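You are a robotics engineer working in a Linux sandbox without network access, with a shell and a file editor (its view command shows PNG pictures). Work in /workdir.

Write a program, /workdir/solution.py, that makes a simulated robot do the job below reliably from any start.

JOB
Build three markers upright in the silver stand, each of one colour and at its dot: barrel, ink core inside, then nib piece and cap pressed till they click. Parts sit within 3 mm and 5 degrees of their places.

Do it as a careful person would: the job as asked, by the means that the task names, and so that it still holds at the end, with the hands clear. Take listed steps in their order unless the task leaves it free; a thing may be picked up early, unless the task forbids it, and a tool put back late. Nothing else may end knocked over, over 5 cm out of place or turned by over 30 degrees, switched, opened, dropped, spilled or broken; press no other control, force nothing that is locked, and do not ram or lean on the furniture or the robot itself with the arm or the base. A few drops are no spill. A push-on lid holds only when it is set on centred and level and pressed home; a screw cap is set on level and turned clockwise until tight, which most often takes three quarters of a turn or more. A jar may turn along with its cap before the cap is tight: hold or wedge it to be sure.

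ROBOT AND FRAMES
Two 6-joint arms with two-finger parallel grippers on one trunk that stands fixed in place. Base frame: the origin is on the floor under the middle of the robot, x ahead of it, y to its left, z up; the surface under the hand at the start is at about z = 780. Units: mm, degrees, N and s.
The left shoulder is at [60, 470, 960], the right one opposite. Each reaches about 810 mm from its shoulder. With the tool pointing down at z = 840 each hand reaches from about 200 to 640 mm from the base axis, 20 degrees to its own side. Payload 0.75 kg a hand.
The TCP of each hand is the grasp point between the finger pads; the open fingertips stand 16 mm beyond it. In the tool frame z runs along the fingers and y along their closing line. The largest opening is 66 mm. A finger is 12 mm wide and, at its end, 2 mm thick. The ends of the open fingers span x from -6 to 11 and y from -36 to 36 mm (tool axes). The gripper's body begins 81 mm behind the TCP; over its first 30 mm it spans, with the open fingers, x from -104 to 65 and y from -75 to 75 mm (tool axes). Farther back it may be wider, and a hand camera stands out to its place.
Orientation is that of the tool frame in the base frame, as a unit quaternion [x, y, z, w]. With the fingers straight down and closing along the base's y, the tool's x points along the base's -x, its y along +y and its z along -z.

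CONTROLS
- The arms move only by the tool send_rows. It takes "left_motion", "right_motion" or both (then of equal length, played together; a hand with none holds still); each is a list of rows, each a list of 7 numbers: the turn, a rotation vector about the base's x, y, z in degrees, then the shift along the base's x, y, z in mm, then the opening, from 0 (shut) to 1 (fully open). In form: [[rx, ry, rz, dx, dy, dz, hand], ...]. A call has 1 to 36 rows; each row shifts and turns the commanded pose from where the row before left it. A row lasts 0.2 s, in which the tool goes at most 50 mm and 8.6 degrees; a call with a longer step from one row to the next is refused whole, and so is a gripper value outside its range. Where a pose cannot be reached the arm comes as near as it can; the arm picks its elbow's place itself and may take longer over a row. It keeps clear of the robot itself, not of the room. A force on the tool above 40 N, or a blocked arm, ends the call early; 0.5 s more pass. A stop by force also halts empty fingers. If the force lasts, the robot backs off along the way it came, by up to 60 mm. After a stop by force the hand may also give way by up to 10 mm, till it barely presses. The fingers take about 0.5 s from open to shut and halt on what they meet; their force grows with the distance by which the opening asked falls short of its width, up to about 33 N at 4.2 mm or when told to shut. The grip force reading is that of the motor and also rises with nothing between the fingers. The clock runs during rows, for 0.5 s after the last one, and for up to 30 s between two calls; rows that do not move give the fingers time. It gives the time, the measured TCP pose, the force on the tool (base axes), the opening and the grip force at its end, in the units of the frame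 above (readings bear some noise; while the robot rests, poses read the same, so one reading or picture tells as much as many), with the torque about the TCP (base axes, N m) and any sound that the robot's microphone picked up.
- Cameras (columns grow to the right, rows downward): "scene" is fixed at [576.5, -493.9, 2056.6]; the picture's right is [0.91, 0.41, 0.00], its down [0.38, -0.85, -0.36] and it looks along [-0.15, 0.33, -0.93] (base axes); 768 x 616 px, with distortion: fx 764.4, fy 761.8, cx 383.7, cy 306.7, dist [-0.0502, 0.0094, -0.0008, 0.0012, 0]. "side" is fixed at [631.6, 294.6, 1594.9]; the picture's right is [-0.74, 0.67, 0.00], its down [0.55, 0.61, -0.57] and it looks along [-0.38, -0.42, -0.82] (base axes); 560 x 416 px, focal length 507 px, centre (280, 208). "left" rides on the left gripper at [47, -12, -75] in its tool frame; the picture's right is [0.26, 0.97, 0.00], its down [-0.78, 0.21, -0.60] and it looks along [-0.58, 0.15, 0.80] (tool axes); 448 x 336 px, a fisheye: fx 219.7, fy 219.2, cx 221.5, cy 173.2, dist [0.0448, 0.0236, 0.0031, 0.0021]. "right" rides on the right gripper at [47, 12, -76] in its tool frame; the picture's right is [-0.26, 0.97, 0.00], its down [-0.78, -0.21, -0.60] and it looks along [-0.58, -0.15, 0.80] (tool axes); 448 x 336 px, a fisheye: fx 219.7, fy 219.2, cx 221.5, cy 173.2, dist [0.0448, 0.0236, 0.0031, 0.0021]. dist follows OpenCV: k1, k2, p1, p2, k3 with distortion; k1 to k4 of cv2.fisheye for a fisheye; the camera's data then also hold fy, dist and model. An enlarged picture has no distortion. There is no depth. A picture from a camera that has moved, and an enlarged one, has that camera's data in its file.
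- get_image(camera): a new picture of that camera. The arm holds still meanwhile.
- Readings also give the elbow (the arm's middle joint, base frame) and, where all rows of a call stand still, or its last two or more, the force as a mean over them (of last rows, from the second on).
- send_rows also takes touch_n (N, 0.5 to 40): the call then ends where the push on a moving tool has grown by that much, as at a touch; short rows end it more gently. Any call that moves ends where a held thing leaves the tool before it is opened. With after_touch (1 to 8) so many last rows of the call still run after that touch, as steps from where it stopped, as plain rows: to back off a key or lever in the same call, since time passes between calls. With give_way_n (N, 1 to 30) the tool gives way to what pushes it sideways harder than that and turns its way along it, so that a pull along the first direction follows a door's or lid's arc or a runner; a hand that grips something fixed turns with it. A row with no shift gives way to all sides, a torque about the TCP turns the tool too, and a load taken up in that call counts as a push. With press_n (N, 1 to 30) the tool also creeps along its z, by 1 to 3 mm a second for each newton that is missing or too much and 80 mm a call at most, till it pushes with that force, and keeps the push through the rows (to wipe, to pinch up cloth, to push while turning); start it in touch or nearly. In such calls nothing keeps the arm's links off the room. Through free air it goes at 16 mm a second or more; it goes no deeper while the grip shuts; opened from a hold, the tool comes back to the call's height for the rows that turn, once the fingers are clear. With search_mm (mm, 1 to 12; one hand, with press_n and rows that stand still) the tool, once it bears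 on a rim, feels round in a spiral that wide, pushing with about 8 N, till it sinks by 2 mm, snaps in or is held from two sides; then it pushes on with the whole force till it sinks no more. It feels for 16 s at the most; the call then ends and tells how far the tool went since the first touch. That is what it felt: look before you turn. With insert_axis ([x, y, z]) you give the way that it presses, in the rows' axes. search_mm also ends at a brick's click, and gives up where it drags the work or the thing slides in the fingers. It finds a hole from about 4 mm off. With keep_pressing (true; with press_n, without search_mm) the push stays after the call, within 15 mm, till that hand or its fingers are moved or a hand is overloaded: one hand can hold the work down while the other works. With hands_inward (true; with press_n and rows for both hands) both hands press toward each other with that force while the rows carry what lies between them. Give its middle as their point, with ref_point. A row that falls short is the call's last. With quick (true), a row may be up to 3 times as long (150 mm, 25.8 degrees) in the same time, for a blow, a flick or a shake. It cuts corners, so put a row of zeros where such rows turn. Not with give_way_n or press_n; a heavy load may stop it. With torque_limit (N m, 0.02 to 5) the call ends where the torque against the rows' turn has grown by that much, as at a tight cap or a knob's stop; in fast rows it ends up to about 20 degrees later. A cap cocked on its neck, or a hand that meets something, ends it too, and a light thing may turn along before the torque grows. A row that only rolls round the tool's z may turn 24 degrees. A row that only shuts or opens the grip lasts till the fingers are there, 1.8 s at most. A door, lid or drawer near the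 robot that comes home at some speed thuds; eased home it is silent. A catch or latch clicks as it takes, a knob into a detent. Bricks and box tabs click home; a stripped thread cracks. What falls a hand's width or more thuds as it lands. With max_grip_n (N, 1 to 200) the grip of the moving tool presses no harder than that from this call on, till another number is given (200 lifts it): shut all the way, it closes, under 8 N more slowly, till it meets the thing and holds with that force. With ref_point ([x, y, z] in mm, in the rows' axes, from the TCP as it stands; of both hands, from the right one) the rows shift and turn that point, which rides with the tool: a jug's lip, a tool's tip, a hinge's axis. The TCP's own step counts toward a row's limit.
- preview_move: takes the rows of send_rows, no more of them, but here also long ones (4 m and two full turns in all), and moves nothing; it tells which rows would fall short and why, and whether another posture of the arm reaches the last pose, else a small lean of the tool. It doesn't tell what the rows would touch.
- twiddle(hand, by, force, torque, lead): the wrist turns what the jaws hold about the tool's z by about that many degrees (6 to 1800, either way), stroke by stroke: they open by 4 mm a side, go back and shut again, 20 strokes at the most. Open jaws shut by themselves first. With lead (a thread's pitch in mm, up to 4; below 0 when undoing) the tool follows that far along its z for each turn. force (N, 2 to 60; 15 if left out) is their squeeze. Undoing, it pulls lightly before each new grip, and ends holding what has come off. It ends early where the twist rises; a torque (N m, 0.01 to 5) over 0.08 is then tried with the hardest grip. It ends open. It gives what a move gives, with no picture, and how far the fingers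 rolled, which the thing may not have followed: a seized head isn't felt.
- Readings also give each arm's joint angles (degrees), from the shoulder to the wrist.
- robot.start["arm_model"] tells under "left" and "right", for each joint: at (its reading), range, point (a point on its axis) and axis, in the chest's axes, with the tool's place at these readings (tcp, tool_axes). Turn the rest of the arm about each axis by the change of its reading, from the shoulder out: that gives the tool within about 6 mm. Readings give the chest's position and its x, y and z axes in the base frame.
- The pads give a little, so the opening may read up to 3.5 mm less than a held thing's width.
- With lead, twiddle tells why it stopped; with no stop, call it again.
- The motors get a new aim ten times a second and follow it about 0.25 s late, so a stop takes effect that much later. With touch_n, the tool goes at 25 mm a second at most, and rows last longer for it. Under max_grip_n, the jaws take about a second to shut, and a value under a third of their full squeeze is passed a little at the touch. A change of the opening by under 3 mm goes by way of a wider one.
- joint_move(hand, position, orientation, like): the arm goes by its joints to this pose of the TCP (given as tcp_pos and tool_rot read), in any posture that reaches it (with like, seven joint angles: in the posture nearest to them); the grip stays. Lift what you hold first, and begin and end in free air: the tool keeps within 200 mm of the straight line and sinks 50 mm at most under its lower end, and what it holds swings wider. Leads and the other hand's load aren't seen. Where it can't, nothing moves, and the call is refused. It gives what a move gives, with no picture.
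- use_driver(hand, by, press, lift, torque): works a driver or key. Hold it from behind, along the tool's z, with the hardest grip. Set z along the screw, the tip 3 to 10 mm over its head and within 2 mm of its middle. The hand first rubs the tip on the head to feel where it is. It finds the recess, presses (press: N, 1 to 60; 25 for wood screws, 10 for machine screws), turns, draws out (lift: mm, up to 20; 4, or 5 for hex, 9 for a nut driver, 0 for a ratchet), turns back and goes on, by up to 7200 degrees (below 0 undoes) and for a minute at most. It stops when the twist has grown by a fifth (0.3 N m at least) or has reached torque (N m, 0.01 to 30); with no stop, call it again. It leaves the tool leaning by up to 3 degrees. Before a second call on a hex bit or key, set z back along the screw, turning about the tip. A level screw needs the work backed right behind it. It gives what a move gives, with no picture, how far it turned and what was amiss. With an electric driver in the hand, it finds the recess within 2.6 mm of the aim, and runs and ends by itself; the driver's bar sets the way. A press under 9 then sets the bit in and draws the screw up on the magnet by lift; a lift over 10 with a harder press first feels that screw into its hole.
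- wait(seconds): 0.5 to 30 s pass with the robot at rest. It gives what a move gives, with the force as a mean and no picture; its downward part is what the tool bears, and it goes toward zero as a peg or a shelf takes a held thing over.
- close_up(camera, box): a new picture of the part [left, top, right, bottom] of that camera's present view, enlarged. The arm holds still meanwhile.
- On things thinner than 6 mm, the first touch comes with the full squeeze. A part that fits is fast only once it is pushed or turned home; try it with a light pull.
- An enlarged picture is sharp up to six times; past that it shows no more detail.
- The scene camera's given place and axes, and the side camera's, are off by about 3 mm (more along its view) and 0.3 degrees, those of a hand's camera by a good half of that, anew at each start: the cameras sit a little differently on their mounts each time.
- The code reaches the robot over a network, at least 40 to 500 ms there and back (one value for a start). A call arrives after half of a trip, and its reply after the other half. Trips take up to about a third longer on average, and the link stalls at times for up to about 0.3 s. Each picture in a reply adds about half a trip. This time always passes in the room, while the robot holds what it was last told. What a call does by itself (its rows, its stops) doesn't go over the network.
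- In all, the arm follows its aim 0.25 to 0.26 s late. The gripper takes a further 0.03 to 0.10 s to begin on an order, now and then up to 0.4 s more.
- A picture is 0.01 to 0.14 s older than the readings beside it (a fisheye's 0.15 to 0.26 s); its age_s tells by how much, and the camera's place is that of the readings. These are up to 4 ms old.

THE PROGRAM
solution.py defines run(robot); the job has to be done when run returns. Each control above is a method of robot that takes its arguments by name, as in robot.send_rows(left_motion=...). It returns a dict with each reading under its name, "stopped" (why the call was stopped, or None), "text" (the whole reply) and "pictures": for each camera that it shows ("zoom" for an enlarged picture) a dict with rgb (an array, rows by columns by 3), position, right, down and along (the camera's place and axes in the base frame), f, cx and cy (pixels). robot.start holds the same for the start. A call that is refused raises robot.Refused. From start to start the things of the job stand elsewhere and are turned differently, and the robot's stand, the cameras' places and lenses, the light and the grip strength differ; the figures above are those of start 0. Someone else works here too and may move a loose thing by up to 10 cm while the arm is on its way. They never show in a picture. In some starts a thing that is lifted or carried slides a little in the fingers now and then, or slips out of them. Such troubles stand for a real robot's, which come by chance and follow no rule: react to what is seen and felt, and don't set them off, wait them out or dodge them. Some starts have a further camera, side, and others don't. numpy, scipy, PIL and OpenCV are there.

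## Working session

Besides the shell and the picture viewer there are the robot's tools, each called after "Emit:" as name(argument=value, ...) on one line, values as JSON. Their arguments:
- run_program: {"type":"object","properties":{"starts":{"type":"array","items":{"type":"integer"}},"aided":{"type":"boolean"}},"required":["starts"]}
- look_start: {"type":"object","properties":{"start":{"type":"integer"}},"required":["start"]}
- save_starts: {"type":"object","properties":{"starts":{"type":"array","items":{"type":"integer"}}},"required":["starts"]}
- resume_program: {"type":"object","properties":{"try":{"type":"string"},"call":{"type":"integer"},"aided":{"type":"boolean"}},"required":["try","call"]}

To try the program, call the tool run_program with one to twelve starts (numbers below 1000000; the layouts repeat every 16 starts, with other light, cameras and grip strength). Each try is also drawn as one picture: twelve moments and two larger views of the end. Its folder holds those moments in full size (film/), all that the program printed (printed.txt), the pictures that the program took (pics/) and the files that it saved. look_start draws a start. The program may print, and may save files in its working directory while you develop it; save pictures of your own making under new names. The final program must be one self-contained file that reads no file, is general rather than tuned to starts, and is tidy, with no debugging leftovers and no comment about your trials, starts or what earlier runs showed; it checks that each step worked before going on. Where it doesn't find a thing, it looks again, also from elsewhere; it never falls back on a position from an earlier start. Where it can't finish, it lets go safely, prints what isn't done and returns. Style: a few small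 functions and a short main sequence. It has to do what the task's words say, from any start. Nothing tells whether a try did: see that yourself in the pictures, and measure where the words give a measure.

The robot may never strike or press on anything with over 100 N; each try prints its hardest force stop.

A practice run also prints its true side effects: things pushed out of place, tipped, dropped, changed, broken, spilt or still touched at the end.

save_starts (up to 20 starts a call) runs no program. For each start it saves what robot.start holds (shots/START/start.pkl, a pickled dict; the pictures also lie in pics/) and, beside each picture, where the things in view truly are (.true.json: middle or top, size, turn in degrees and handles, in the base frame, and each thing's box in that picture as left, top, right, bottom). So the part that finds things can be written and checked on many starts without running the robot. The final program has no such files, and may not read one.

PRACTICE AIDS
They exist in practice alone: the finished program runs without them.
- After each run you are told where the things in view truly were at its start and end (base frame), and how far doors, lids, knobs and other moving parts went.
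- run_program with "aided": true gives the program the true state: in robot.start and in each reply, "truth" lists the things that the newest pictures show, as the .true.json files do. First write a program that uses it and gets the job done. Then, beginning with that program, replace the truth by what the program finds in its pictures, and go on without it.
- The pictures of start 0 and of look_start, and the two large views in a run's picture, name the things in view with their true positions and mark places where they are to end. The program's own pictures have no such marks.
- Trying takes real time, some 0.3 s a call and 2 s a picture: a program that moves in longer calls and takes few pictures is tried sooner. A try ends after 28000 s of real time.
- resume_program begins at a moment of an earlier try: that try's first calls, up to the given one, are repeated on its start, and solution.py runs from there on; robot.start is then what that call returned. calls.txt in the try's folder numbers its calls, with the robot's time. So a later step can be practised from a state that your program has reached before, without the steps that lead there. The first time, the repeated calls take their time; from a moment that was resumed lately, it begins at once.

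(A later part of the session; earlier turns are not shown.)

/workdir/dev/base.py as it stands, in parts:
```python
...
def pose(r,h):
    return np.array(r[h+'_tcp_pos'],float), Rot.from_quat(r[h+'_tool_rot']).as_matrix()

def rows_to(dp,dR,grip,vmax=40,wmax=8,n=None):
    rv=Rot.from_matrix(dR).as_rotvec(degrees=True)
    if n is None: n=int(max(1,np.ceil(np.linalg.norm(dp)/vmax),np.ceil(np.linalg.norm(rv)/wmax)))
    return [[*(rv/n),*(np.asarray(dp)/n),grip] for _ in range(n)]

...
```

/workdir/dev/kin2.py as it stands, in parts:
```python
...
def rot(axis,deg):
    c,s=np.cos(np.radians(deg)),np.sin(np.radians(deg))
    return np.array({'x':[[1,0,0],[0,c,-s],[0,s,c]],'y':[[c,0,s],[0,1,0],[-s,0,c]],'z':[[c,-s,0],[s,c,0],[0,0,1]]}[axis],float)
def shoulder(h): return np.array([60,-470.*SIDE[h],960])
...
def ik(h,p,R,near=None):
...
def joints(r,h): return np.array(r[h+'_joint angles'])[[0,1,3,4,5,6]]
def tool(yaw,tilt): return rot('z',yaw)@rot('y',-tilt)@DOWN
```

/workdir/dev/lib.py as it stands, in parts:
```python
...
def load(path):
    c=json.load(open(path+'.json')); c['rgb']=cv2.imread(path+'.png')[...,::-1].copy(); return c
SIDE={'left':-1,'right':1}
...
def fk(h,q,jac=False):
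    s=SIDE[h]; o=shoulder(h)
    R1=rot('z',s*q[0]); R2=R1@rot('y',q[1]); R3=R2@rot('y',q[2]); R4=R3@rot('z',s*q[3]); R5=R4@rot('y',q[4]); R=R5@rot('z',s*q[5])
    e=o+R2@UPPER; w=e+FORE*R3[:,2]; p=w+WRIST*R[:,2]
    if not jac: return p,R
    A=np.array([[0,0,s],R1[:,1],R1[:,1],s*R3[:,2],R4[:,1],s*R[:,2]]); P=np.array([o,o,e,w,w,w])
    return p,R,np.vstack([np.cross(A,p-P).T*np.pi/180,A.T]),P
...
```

```bash
cd /workdir/dev; cat > fr2.py <<'EOF'
from lib import *
def grav(h,q):
    p,R,J,P=fk(h,q,True); A=J[3:].T
    ms=[((P[0]+P[2])/2,1.,1),((P[2]+P[3])/2,.9,2),(P[3]+70*R[:,2]-15*R[:,0],.9,5)]
    return np.array([sum(A[j]@np.cross(c-P[j],[0,0,-9.81e-3*m]) for c,m,k in ms if k>=j) for j in range(6)])
for st in(9,14,34):
  L=pickle.load(open(f'../runs/010_start{st}/log.pkl','rb'))
  for h in SIDE:
    E=[e for e,n in zip(L,L[1:]) if e[0]=='send' and n[0]=='pic' and e[1]==h]
    d=np.array([e[5]-e[7] for e in E]); s=np.sign([e[7]-e[6] for e in E]); g=np.array([grav(h,e[7]) for e in E])
    mv=np.abs([e[7]-e[6] for e in E])>.2
    out=f'{st} {h:5s}'
    for j in range(6):
        A=np.c_[g[:,j],s[:,j],s[:,j]*abs(g[:,j])][mv[:,j]]
        if j in(0,5): A=A[:,1:2]
        x=np.linalg.lstsq(A,d[mv[:,j],j],rcond=None)[0]; out+=f' |{x} {np.std(A@x-d[mv[:,j],j]):.2f}'
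    print(out)
print(g.min(0),g.max(0))
for e,gg in sorted(zip(E,g),key=lambda x:x[1][1])[::2]: print(gg[1:5],(e[7]-e[6])[1:5],(e[5]-e[7])[1:5])
EOF
python3 fr2.py
```

```text
9 left  |[0.16] 0.12 |[-0.17  0.68  0.05] 0.32 |[-0.06 -1.37  0.39] 0.67 |[-0.99  0.14 -0.01] 0.16 |[-0.29  0.11  0.43] 0.33 |[0.11] 0.25
9 right |[0.14] 0.11 |[-0.12  0.3   0.1 ] 0.28 |[-0.21 -4.48  1.19] 0.53 |[-0.67  0.16  0.14] 0.12 |[-1.33  0.26 -0.67] 0.33 |[0.2] 0.15
14 left  |[0.08] 0.11 |[-0.16  0.28  0.1 ] 0.20 |[-0.09  1.4  -0.28] 0.36 |[-0.41  0.05 -0.25] 0.18 |[-0.49  0.12  0.14] 0.18 |[0.05] 0.27
14 right |[0.15] 0.08 |[-0.16  1.16  0.02] 0.26 |[-0.16  2.98 -0.64] 0.44 |[-0.2   0.1  -0.14] 0.14 |[ 0.08 -0.05  0.72] 0.22 |[0.2] 0.22
34 left  |[0.14] 0.08 |[-0.17  0.84  0.05] 0.17 |[-0.11 -1.93  0.54] 0.29 |[-0.87  0.15  0.06] 0.22 |[-0.19  0.1   0.23] 0.26 |[0.19] 0.30
34 right |[0.08] 0.07 |[-0.15  0.68  0.07] 0.16 |[-0.16 -1.05  0.34] 0.38 |[-0.55  0.05  0.39] 0.11 |[-0.77  0.24 -0.71] 0.24 |[0.17] 0.16
[ 0.    7.19  3.74 -0.49 -0.2  -0.01] [ 0.   10.08  4.14  0.25  0.28  0.01]
[ 7.19  3.83 -0.27  0.11] [ 0.7  -1.07  2.61 -1.98] [-0.03 -0.97  0.08 -0.18]
[7.74 4.14 0.08 0.28] [-3.17  2.1  -3.06 -2.26] [-2.51  0.03 -0.03 -0.01]
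[ 8.36  3.91 -0.26  0.06] [-3.   -1.22 -2.72 -1.73] [-2.58 -1.   -0.09 -0.18]
[ 8.44  3.91  0.03 -0.  ] [ 1.05  1.35 -3.19  1.67] [-0.09 -0.36  0.06  0.35]
[ 8.65  4.01 -0.06  0.09] [0.65 2.16 2.6  1.81] [ 0.06 -0.96  0.23  0.67]
[ 8.75  3.88  0.06 -0.05] [ 0.67 -1.61  2.81 -1.81] [-0.53 -0.32  0.25 -0.33]
[ 8.89  3.84 -0.09 -0.1 ] [-0.53 -2.19  2.71  2.01] [-2.49 -1.16  0.12  0.44]
[ 9.03  3.89  0.16 -0.07] [-0.48 -2.04 -2.78 -1.45] [-2.53 -1.01 -0.18  0.03]
[ 9.2   3.85  0.15 -0.07] [-0.59  1.6  -3.2   1.39] [-2.65 -0.25 -0.18  0.38]
[ 9.26  3.97 -0.03  0.01] [ 3.05 -1.83 -3.2  -1.91] [ 0.08 -1.59 -0.01  0.47]
[ 9.45  3.84  0.12 -0.11] [-0.56  1.41  3.16 -1.77] [-2.52 -0.76  0.06  0.32]
[9.6  4.01 0.05 0.03] [ 3.03 -2.26 -2.67  2.22] [-0.12 -0.95 -0.15  0.42]
[10.01  3.97 -0.05  0.  ] [-0.13 -3.58 -2.92 -0.57] [-2.9   0.23  0.16 -0.81]
```

```bash
cd /workdir
cat > dev/hand3.py <<'EOF'
LOG=[]
def turn(A,B): return Rot.from_matrix(A@B.T).as_rotvec(degrees=True)
def gravity(h,q):
    p,R,J,P=fk(h,q,True); A=J[3:].T
    ms=[((P[0]+P[2])/2,1.,1),((P[2]+P[3])/2,.9,2),(P[3]+70*R[:,2]-15*R[:,0],.9,5)]
    return np.array([sum(A[j]@np.cross(c-P[j],[0,0,-9.81e-3*m]) for c,m,k in ms if k>=j) for j in range(6)])
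class Hand:
    def __init__(s,robot,h):
        s.robot=robot;s.h=h;s.r=robot.start
        s.p,s.R=pose(s.r,h); s.grip=1.
        s.c=ik(h,s.p,s.R,joints(s.r,h)); s.bias=np.zeros((2,6))
    def q(s):
        q=joints(s.r,s.h); p,R=pose(s.r,s.h); pp,RR,J,_=fk(s.h,q,True)
        e=np.r_[p-pp,turn(R,RR)]
        W=np.r_[[1/.06]*3,[1/.04]*3]; A=np.vstack([J*W[:,None],np.eye(6)/.035])
        return q+np.linalg.lstsq(A,np.r_[e*W,np.zeros(6)],rcond=None)[0]
    def leads(s,q):
        g=gravity(s.h,q); mid=-g*[0,.155,.14,.6,.5,0]; half=np.abs(g)*[0,.145,.11,0,0,0]+[.13,0,0,.15,.25,.18]
        return np.array([mid+half,mid-half])+s.bias
    def send(s,rows,**k):
        q0=s.q()
        s.r=s.robot.send_rows(**{s.h+'_motion':[[float(x) for x in r] for r in rows]},**k)
        if s.r['stopped']: print('STOP',s.r['stopped'])
        LOG.append(('send',s.h,rows,k,{a:b for a,b in s.r.items() if a!='pictures'},s.c.copy(),q0,s.q()))
        return s.r
    def play(s,cs,still=1,**k):
        rows=[]
        for c in cs:
            p,R=fk(s.h,c); rows+=rows_to(p-s.p,R@s.R.T,s.grip,48,8.4); s.p,s.R,s.c=p,R,np.array(c)
        rows+=[[0]*6+[s.grip]]*still
        for i in range(0,len(rows),36): s.send(rows[i:i+36],**k)
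    def follow(s,qs,still=1,learn=.5,pre=False,**k):
        """joint path with friction feed-forward"""
        q=q0=s.q(); off=s.c-q; cs=[]; last=np.zeros(6); run=np.zeros(6)
        for qn in qs:
            d=qn-q; mv=np.abs(d)>np.array([.03,.03,.03,.06,.06,.2])/len(qs); L=s.leads(qn)
            new=np.where(mv,np.where(d>0,L[0],L[1]),off)
            if pre and np.abs(new-off).max()>.5: cs.append(q+off+.85*(new-off))
            off=new; run=np.where(mv&(np.sign(d)!=last),0,run)+d; last=np.where(mv,np.sign(d),last)
            cs.append(qn+off); q=qn
        s.play(cs,still,**k)
        q1=s.q(); L=s.leads(q1)
        for j in range(6):
            if last[j] and (last[j]*(q1[j]-q0[j])>.1 or abs(run[j])>.5):
                i=0 if last[j]>0 else 1; s.bias[i,j]=np.clip(s.bias[i,j]+learn*(s.c[j]-q1[j]-L[i,j]),-1,1)
    def line(s,p0,R0,p,R,v):
        rv=turn(R,R0); n=int(max(1,np.ceil(np.linalg.norm(p-p0)/v),np.ceil(np.linalg.norm(rv)/7))); q=s.c; qs=[]
        for i in range(1,n+1):
            q=ik(s.h,p0+(p-p0)*i/n,Rot.from_rotvec(rv*i/n,degrees=True).as_matrix()@R0,q); qs.append(q)
        return qs
    def step(s,p,R,v=40,**k): s.follow(s.line(*fk(s.h,s.q()),np.array(p,float),R,v),**k)
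    def meas(s): return pose(s.r,s.h)
    def jm(s,p,R):
        s.r=s.robot.joint_move(hand=s.h,position=[float(x) for x in p],orientation=list(Rot.from_matrix(R).as_quat()),like=[float(x) for x in np.insert(ik(s.h,np.array(p,float),R),2,0)])
        s.p,s.R=np.array(p,float),R; s.c=ik(s.h,s.p,R,joints(s.r,s.h))
    def radial(s,p): return np.degrees(np.arctan2(*(np.array(p)-shoulder(s.h))[1::-1]))
def savelog(): pickle.dump(LOG,open('log.pkl','wb'))
def savepic(name,c): cv2.imwrite(name+'.png',c['rgb'][...,::-1])
EOF
cat > dev/e7.py <<'EOF'
def run(robot):
    L,H=Hand(robot,'left'),Hand(robot,'right')
    L.jm([330,420,1060],tool(0,0))
    Z=np.array([0,0,1.])
    for P,tilt in (([420,-70,930.],10),([500,20,930.],45)):
        P=np.array(P); yaw=H.radial(P); R=tool(yaw,tilt); A=rot('z',-yaw)
        E=lambda p:A@(H.meas()[0]-p)
        H.jm(P+30*Z,R); H.step(P,R,5)
        for v,up in ((5,15),(2,8)):
            es=[]
            for i in range(10):
                p0,R0=fk(H.h,H.q())
                H.follow(H.line(p0,R0,P+up*Z,R,8)+H.line(P+up*Z,R,P,R,v),learn=.15,pre=True); es.append(E(P))
            print('A',tilt,v,up,np.array(es).T,H.bias,sep='\n')
        print('B small corrections')
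        for k in range(4):
            T=P+np.random.default_rng(k).uniform(-2,2,3); es=[]
            for i in range(6):
                H.step(T,R,learn=.3,pre=True); es.append(E(T))
            for i in range(1,4):
                H.step(T-3*i*Z,R,1.5,learn=.3,pre=True); es.append(E(T-3*i*Z))
            print(np.array(es).T)
    savelog()
EOF
cat dev/base.py dev/kin2.py dev/hand3.py dev/e7.py > solution.py
```

```text
(no output)
```

Emit:
run_program(starts=[14], aided=true)

```text
start 14: the program ran to its end; ended at 196 s after 117 calls; force stops 0; side effects: none; picture: runs/011_start14/film.png
truly, at the start (base frame, mm): red marker barrel middle [505.0, 170.0, 841.0], turned -90.0 degrees; red ink core middle [505.0, -222.0, 830.0], turned -90.0 degrees; purple marker barrel middle [505.0, 222.0, 841.0], turned -90.0 degrees; purple ink core middle [505.0, -118.0, 830.0], turned -90.0 degrees; blue marker barrel middle [505.0, 118.0, 841.0], turned -90.0 degrees; blue ink core middle [505.0, -170.0, 830.0], turned -90.0 degrees; red nib piece middle [375.0, 273.0, 798.0], turned 95.0 degrees; red marker cap middle [401.0, -57.0, 808.0], turned -42.0 degrees; purple nib piece middle [412.0, 63.0, 809.0], turned 11.0 degrees; purple marker cap middle [341.0, -139.0, 798.0], turned 33.0 degrees; blue nib piece middle [446.0, 160.0, 809.0], turned -58.0 degrees; blue marker cap middle [432.0, -205.0, 808.0], turned -148.0 degrees; marker stand middle [465.0, 0.0, 808.0], turned -90.0 degrees; marker parts board middle [450.0, 0.0, 796.0], turned -90.0 degrees; dark green fine tip cap middle [659.0, 222.0, 787.0], turned 54.0 degrees; light green marker middle [676.0, -96.0, 790.0], turned 157.0 degrees
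truly, at the end (base frame, mm): red marker barrel middle [505.0, 170.0, 841.0], turned -90.0 degrees; red ink core middle [505.0, -222.0, 830.0], turned -90.0 degrees; purple marker barrel middle [505.0, 222.0, 841.0], turned -90.0 degrees; purple ink core middle [505.0, -118.0, 830.0], turned -90.0 degrees; blue marker barrel middle [505.0, 118.0, 841.0], turned -90.0 degrees; blue ink core middle [505.0, -170.0, 830.0], turned -90.0 degrees; red nib piece middle [375.0, 273.0, 798.0], turned 95.0 degrees; red marker cap middle [401.0, -57.0, 808.0], turned -42.0 degrees; purple nib piece middle [412.0, 63.0, 809.0], turned 11.0 degrees; purple marker cap middle [341.0, -139.0, 798.0], turned 33.0 degrees; blue nib piece middle [446.0, 160.0, 809.0], turned -58.0 degrees; blue marker cap middle [432.0, -205.0, 808.0], turned -148.0 degrees; marker stand middle [465.0, 0.0, 808.0], turned -90.0 degrees; marker parts board middle [450.0, 0.0, 796.0], turned -90.0 degrees; turtle card strip middle [692.0, 25.0, 784.0]; grid paper pad middle [696.0, -8.0, 782.0], turned -92.0 degrees
truly, parts that move: spray button slides from 0 (shut) to 6 (open) mm: -0 at the start, -0 to -0 on the way, -0 at the end
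 0.48  0.01 -0.35  0.93  0.66  0.04 -0.18]
 [-0.44 -0.1   0.05 -0.24  0.28  0.09  0.16  0.46 -0.64  0.65]
 [ 0.1   0.   -0.6  -0.7  -1.3   0.2  -0.2   0.   -0.1  -0.4 ]]
[[-0.02 -0.07 -0.01 -0.07  0.   -0.11]
 [ 0.03  0.    0.    0.1   0.18  0.03]]
A
10
2
8
[[-0.09  0.38 -0.45 -1.1  -0.59  0.05  0.47 -1.37  0.22 -0.36]
 [ 1.   -0.87 -0.4   0.62 -0.39 -0.36 -0.52  0.92  0.06 -0.05]
 [ 0.4   0.7  -4.   -4.    0.   -1.4   0.7  -2.8   1.2  -1.6 ]]
[[-0.03 -0.14 -0.11 -0.11  0.   -0.09]
 [ 0.06  0.    0.    0.1   0.2   0.09]]
B small corrections
[[-0.09  1.8   1.89 -0.31 -0.38 -1.09 -0.98  0.29 -0.06]
 [-0.02 -0.33 -0.12 -0.22 -0.14 -0.11  0.67  0.46  0.55]
 [-0.56  2.74  2.74  0.34  0.44 -0.26 -0.66  0.64  0.04]]
[[ 0.    0.77  0.93 -0.42  0.34 -1.65 -0.59  0.1   0.03]
 [-0.61  0.49  0.76  0.76  0.37  0.19  0.2  -0.11 -0.18]
 [ 0.22  2.02  1.22 -1.08 -0.08 -1.88  0.62  0.42  1.82]]
[[ 0.08 -0.77 -0.77 -0.63 -0.62 -0.55 -0.18  0.32  0.78]
 [ 0.81  0.71 -0.63 -0.64 -0.5  -0.43 -0.1  -0.05  0.49]
 [-0.96  0.14  0.44  0.44  0.24  0.14  0.44  1.44  0.24]]
[[ 0.36  0.37  0.03  0.25  0.99  0.64  0.92  0.09  1.01]
 [-0.02  0.26  0.49  0.55 -0.13 -0.18 -0.05  0.28  0.3 ]
 [-1.11  1.19  0.29 -0.51 -0.51 -0.21  0.39  0.49  1.69]]
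A
45
5
15
[[ 0.65 -0.39  0.45 -0.33 -0.59  1.84 -0.08  0.02 -0.4  -1.17]
 [ 0.18  0.73  0.54  0.37  0.81 -0.1  -0.21  1.63  0.45  0.7 ]
 [ 0.8   0.5   0.8  -0.1   0.9   0.1  -0.8   1.    1.2   0.8 ]]
[[-0.04 -0.13  0.02 -0.18 -0.01 -0.16]
 [ 0.1   0.02  0.39  0.16  0.07  0.24]]
A
45
2
8
[[ 0.04 -0.85 -0.48 -0.92 -0.51 -0.28 -0.35 -1.23  0.21 -0.18]
 [ 0.71  0.05  0.38 -0.02 -0.19  0.02  0.09  0.92 -0.08  0.65]
 [ 0.3  -1.1  -1.4  -1.5  -0.5   1.1  -0.3  -1.6  -0.5   0.2 ]]
[[-0.04 -0.07 -0.19 -0.26 -0.01 -0.23]
 [ 0.1   0.02  0.39  0.2   0.12  0.33]]
B small corrections
[[ 0.1  -1.76 -1.84 -1.79 -0.86 -0.03  0.35 -0.65 -0.71]
 [ 0.96  0.64  0.43  0.07  0.24 -0.23 -1.1  -1.19  0.37]
 [-0.36 -2.66 -2.96 -2.96 -1.26  0.04  0.24 -0.66 -1.06]]
[[-0.29 -0.16 -0.14 -0.    0.06  0.13 -0.35 -0.22  0.14]
 [-0.73  0.32  0.61  0.6   0.52  0.45  0.69  0.54  0.59]
 [ 1.12  1.82  0.02  0.02 -0.08 -0.28 -0.28 -0.38  0.82]]
[[ 1.08 -0.06 -0.83 -0.68  0.93  0.43  0.49  0.24 -0.02]
 [-0.45 -0.67 -0.41 -0.28 -0.58  0.58  0.51  1.09  0.18]
 [ 2.74  1.24  0.34  0.34  1.14  0.64  0.84  0.84  0.14]]
[[-1.09 -0.   -0.12  0.14 -0.21 -0.13  0.95  0.31 -0.31]
 [ 0.69 -0.22 -0.99 -0.22 -0.13  0.07  0.37  0.33  0.72]
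 [-0.21  0.59  0.69 -0.21  0.19  0.29  3.99  1.39  0.79]]
```

```bash
cd /workdir; cat $(ls -d runs/* | tail -1)/printed.txt | head -32
```

```text
A
10
5
15
[[ 0.26  0.49  0.36  0.48  0.01 -0.35  0.93  0.66  0.04 -0.18]
 [-0.44 -0.1   0.05 -0.24  0.28  0.09  0.16  0.46 -0.64  0.65]
 [ 0.1   0.   -0.6  -0.7  -1.3   0.2  -0.2   0.   -0.1  -0.4 ]]
[[-0.02 -0.07 -0.01 -0.07  0.   -0.11]
 [ 0.03  0.    0.    0.1   0.18  0.03]]
A
10
2
8
[[-0.09  0.38 -0.45 -1.1  -0.59  0.05  0.47 -1.37  0.22 -0.36]
 [ 1.   -0.87 -0.4   0.62 -0.39 -0.36 -0.52  0.92  0.06 -0.05]
 [ 0.4   0.7  -4.   -4.    0.   -1.4   0.7  -2.8   1.2  -1.6 ]]
[[-0.03 -0.14 -0.11 -0.11  0.   -0.09]
 [ 0.06  0.    0.    0.1   0.2   0.09]]
B small corrections
[[-0.09  1.8   1.89 -0.31 -0.38 -1.09 -0.98  0.29 -0.06]
 [-0.02 -0.33 -0.12 -0.22 -0.14 -0.11  0.67  0.46  0.55]
 [-0.56  2.74  2.74  0.34  0.44 -0.26 -0.66  0.64  0.04]]
[[ 0.    0.77  0.93 -0.42  0.34 -1.65 -0.59  0.1   0.03]
 [-0.61  0.49  0.76  0.76  0.37  0.19  0.2  -0.11 -0.18]
 [ 0.22  2.02  1.22 -1.08 -0.08 -1.88  0.62  0.42  1.82]]
[[ 0.08 -0.77 -0.77 -0.63 -0.62 -0.55 -0.18  0.32  0.78]
 [ 0.81  0.71 -0.63 -0.64 -0.5  -0.43 -0.1  -0.05  0.49]
 [-0.96  0.14  0.44  0.44  0.24  0.14  0.44  1.44  0.24]]
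[[ 0.36  0.37  0.03  0.25  0.99  0.64  0.92  0.09  1.01]
 [-0.02  0.26  0.49  0.55 -0.13 -0.18 -0.05  0.28  0.3 ]
 [-1.11  1.19  0.29 -0.51 -0.51 -0.21  0.39  0.49  1.69]]
A
```

```bash
cd /workdir; ls; ls dev runs; cat dev/base.py dev/kin2.py dev/hand3.py
```

```text
dev
pics
runs
shots
solution.py
start0
view
dev:
base.py
cal.pkl
cal1.py
cal2.py
e1.py
e2.py
e3.py
e4.py
e5.py
e6.py
e7.py
fr1.py
fr2.py
grip1.py
hand0.py
hand1.py
hand2.py
hand3.py
kin.py
kin2.py
lib.py
pnp1.py
reach.py
sheet.py

runs:
003_start11
004_start0
005_start14
006_start14
007_start11
008_start14
009_start14
010_start14
010_start34
010_start9
011_start14
import numpy as np, cv2, pickle, json
from scipy.spatial.transform import Rotation as Rot
np.set_printoptions(precision=2, suppress=True, linewidth=160)
DOWN = np.array([[-1.,0,0],[0,1,0],[0,0,-1]])

def project(cam, P):
    P=np.atleast_2d(np.asarray(P,float))
    M=np.array([cam['right'],cam['down'],cam['along']],float)
    q=(P-np.asarray(cam['position']))@M.T
    x,y=q[:,0]/q[:,2],q[:,1]/q[:,2]
    m=cam.get('model'); 
    if m=='fisheye':
        r=np.hypot(q[:,0],q[:,1]); th=np.arctan2(r,q[:,2]); k=cam['dist']
        d=th*(1+k[0]*th**2+k[1]*th**4+k[2]*th**6+k[3]*th**8)/np.maximum(r,1e-9)
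        x,y=q[:,0]*d,q[:,1]*d
    elif m=='radial':
        k1,k2,p1,p2,k3=cam['dist']; r2=x*x+y*y; g=1+k1*r2+k2*r2**2+k3*r2**3
        x,y=x*g+2*p1*x*y+p2*(r2+2*x*x), y*g+p1*(r2+2*y*y)+2*p2*x*y
    return np.c_[cam['f']*x+cam['cx'],cam.get('fy',cam['f'])*y+cam['cy']]

def pose(r,h):
    return np.array(r[h+'_tcp_pos'],float), Rot.from_quat(r[h+'_tool_rot']).as_matrix()

def rows_to(dp,dR,grip,vmax=40,wmax=8,n=None):
    rv=Rot.from_matrix(dR).as_rotvec(degrees=True)
    if n is None: n=int(max(1,np.ceil(np.linalg.norm(dp)/vmax),np.ceil(np.linalg.norm(rv)/wmax)))
    return [[*(rv/n),*(np.asarray(dp)/n),grip] for _ in range(n)]

def rays(cam, uv):
    uv=np.atleast_2d(np.asarray(uv,float))
    K=np.array([[cam['f'],0,cam['cx']],[0,cam.get('fy',cam['f']),cam['cy']],[0,0,1.]])
    m=cam.get('model')
    if m=='fisheye': n=cv2.fisheye.undistortPoints(uv[:,None],K,np.array(cam['dist']))[:,0]
    elif m=='radial': n=cv2.undistortPoints(uv[:,None],K,np.array(cam['dist']))[:,0]
    else: n=(uv-K[:2,2])/cam['f']
    d=np.c_[n,np.ones(len(n))]@np.array([cam['right'],cam['down'],cam['along']],float)
    return d/np.linalg.norm(d,axis=1)[:,None]
def on_plane(cam,uv,z):
    d=rays(cam,uv); o=np.asarray(cam['position'],float)
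    return o+d*((z-o[2])/d[:,2])[:,None]
def ortho(cam,c,z,half,res):
    xs=np.arange(-half[0],half[0],res)+res/2; ys=np.arange(-half[1],half[1],res)+res/2
    Y,X=np.meshgrid(c[1]+ys,c[0]+xs)
    uv=project(cam,np.c_[X.ravel(),Y.ravel(),np.full(X.size,z)]).astype(np.float32).reshape(*X.shape,2)
    return cv2.remap(cam['rgb'],uv[...,0],uv[...,1],cv2.INTER_LINEAR)
def load(path):
    c=json.load(open(path+'.json')); c['rgb']=cv2.imread(path+'.png')[...,::-1].copy(); return c
SIDE={'left':-1,'right':1}
UPPER,FORE,WRIST=np.array([59.5,0,300.]),300.,199.8
def rot(axis,deg):
    c,s=np.cos(np.radians(deg)),np.sin(np.radians(deg))
    return np.array({'x':[[1,0,0],[0,c,-s],[0,s,c]],'y':[[c,0,s],[0,1,0],[-s,0,c]],'z':[[c,-s,0],[s,c,0],[0,0,1]]}[axis],float)
def shoulder(h): return np.array([60,-470.*SIDE[h],960])
def fk(h,q,jac=False):
    s=SIDE[h]; o=shoulder(h)
    R1=rot('z',s*q[0]); R2=R1@rot('y',q[1]); R3=R2@rot('y',q[2]); R4=R3@rot('z',s*q[3]); R5=R4@rot('y',q[4]); R=R5@rot('z',s*q[5])
    e=o+R2@UPPER; w=e+FORE*R3[:,2]; p=w+WRIST*R[:,2]
    if not jac: return p,R
    A=np.array([[0,0,s],R1[:,1],R1[:,1],s*R3[:,2],R4[:,1],s*R[:,2]]); P=np.array([o,o,e,w,w,w])
    return p,R,np.vstack([np.cross(A,p-P).T*np.pi/180,A.T]),P
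def ik(h,p,R,near=None):
    s=SIDE[h]; w=p-WRIST*R[:,2]-shoulder(h); L=np.linalg.norm(UPPER); f0=np.arctan2(UPPER[0],UPPER[2])
    r=np.hypot(w[0],w[1]); c=(w@w-L*L-FORE**2)/(2*L*FORE)
    if abs(c)>1: return None
    g=np.arccos(c); a=np.degrees([np.arctan2(w[1],w[0]),np.arctan2(r,w[2])-np.arctan2(FORE*np.sin(g),L+FORE*c)-f0,g+f0])
    M=(rot('z',a[0])@rot('y',a[1]+a[2])).T@R
    sols=[np.r_[s*a[0],a[1],a[2],np.degrees([s*np.arctan2(k*M[1,2],k*M[0,2]),k*np.arccos(np.clip(M[2,2],-1,1)),s*np.arctan2(k*M[2,1],-k*M[2,0])])] for k in(1,-1)]
    if near is None: return sols[0]
    sols=[near+(q-near+180)%360-180 for q in sols]
    return min(sols,key=lambda q:np.abs(q-near).sum())
def joints(r,h): return np.array(r[h+'_joint angles'])[[0,1,3,4,5,6]]
def tool(yaw,tilt): return rot('z',yaw)@rot('y',-tilt)@DOWN
LOG=[]
def turn(A,B): return Rot.from_matrix(A@B.T).as_rotvec(degrees=True)
def gravity(h,q):
    p,R,J,P=fk(h,q,True); A=J[3:].T
    ms=[((P[0]+P[2])/2,1.,1),((P[2]+P[3])/2,.9,2),(P[3]+70*R[:,2]-15*R[:,0],.9,5)]
    return np.array([sum(A[j]@np.cross(c-P[j],[0,0,-9.81e-3*m]) for c,m,k in ms if k>=j) for j in range(6)])
class Hand:
    def __init__(s,robot,h):
        s.robot=robot;s.h=h;s.r=robot.start
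        s.p,s.R=pose(s.r,h); s.grip=1.
        s.c=ik(h,s.p,s.R,joints(s.r,h)); s.bias=np.zeros((2,6))
    def q(s):
        q=joints(s.r,s.h); p,R=pose(s.r,s.h); pp,RR,J,_=fk(s.h,q,True)
        e=np.r_[p-pp,turn(R,RR)]
        W=np.r_[[1/.06]*3,[1/.04]*3]; A=np.vstack([J*W[:,None],np.eye(6)/.035])
        return q+np.linalg.lstsq(A,np.r_[e*W,np.zeros(6)],rcond=None)[0]
    def leads(s,q):
        g=gravity(s.h,q); mid=-g*[0,.155,.14,.6,.5,0]; half=np.abs(g)*[0,.145,.11,0,0,0]+[.13,0,0,.15,.25,.18]
        return np.array([mid+half,mid-half])+s.bias
    def send(s,rows,**k):
        q0=s.q()
        s.r=s.robot.send_rows(**{s.h+'_motion':[[float(x) for x in r] for r in rows]},**k)
        if s.r['stopped']: print('STOP',s.r['stopped'])
        LOG.append(('send',s.h,rows,k,{a:b for a,b in s.r.items() if a!='pictures'},s.c.copy(),q0,s.q()))
        return s.r
    def play(s,cs,still=1,**k):
        rows=[]
        for c in cs:
            p,R=fk(s.h,c); rows+=rows_to(p-s.p,R@s.R.T,s.grip,48,8.4); s.p,s.R,s.c=p,R,np.array(c)
        rows+=[[0]*6+[s.grip]]*still
        for i in range(0,len(rows),36): s.send(rows[i:i+36],**k)
    def follow(s,qs,still=1,learn=.5,pre=False,**k):
        """joint path with friction feed-forward"""
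        q=q0=s.q(); off=s.c-q; cs=[]; last=np.zeros(6); run=np.zeros(6)
        for qn in qs:
            d=qn-q; mv=np.abs(d)>np.array([.03,.03,.03,.06,.06,.2])/len(qs); L=s.leads(qn)
            new=np.where(mv,np.where(d>0,L[0],L[1]),off)
            if pre and np.abs(new-off).max()>.5: cs.append(q+off+.85*(new-off))
            off=new; run=np.where(mv&(np.sign(d)!=last),0,run)+d; last=np.where(mv,np.sign(d),last)
            cs.append(qn+off); q=qn
        s.play(cs,still,**k)
        q1=s.q(); L=s.leads(q1)
        for j in range(6):
            if last[j] and (last[j]*(q1[j]-q0[j])>.1 or abs(run[j])>.5):
                i=0 if last[j]>0 else 1; s.bias[i,j]=np.clip(s.bias[i,j]+learn*(s.c[j]-q1[j]-L[i,j]),-1,1)
    def line(s,p0,R0,p,R,v):
        rv=turn(R,R0); n=int(max(1,np.ceil(np.linalg.norm(p-p0)/v),np.ceil(np.linalg.norm(rv)/7))); q=s.c; qs=[]
        for i in range(1,n+1):
            q=ik(s.h,p0+(p-p0)*i/n,Rot.from_rotvec(rv*i/n,degrees=True).as_matrix()@R0,q); qs.append(q)
        return qs
    def step(s,p,R,v=40,**k): s.follow(s.line(*fk(s.h,s.q()),np.array(p,float),R,v),**k)
    def meas(s): return pose(s.r,s.h)
    def jm(s,p,R):
        s.r=s.robot.joint_move(hand=s.h,position=[float(x) for x in p],orientation=list(Rot.from_matrix(R).as_quat()),like=[float(x) for x in np.insert(ik(s.h,np.array(p,float),R),2,0)])
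        s.p,s.R=np.array(p,float),R; s.c=ik(s.h,s.p,R,joints(s.r,s.h))
    def radial(s,p): return np.degrees(np.arctan2(*(np.array(p)-shoulder(s.h))[1::-1]))
def savelog(): pickle.dump(LOG,open('log.pkl','wb'))
def savepic(name,c): cv2.imwrite(name+'.png',c['rgb'][...,::-1])
```

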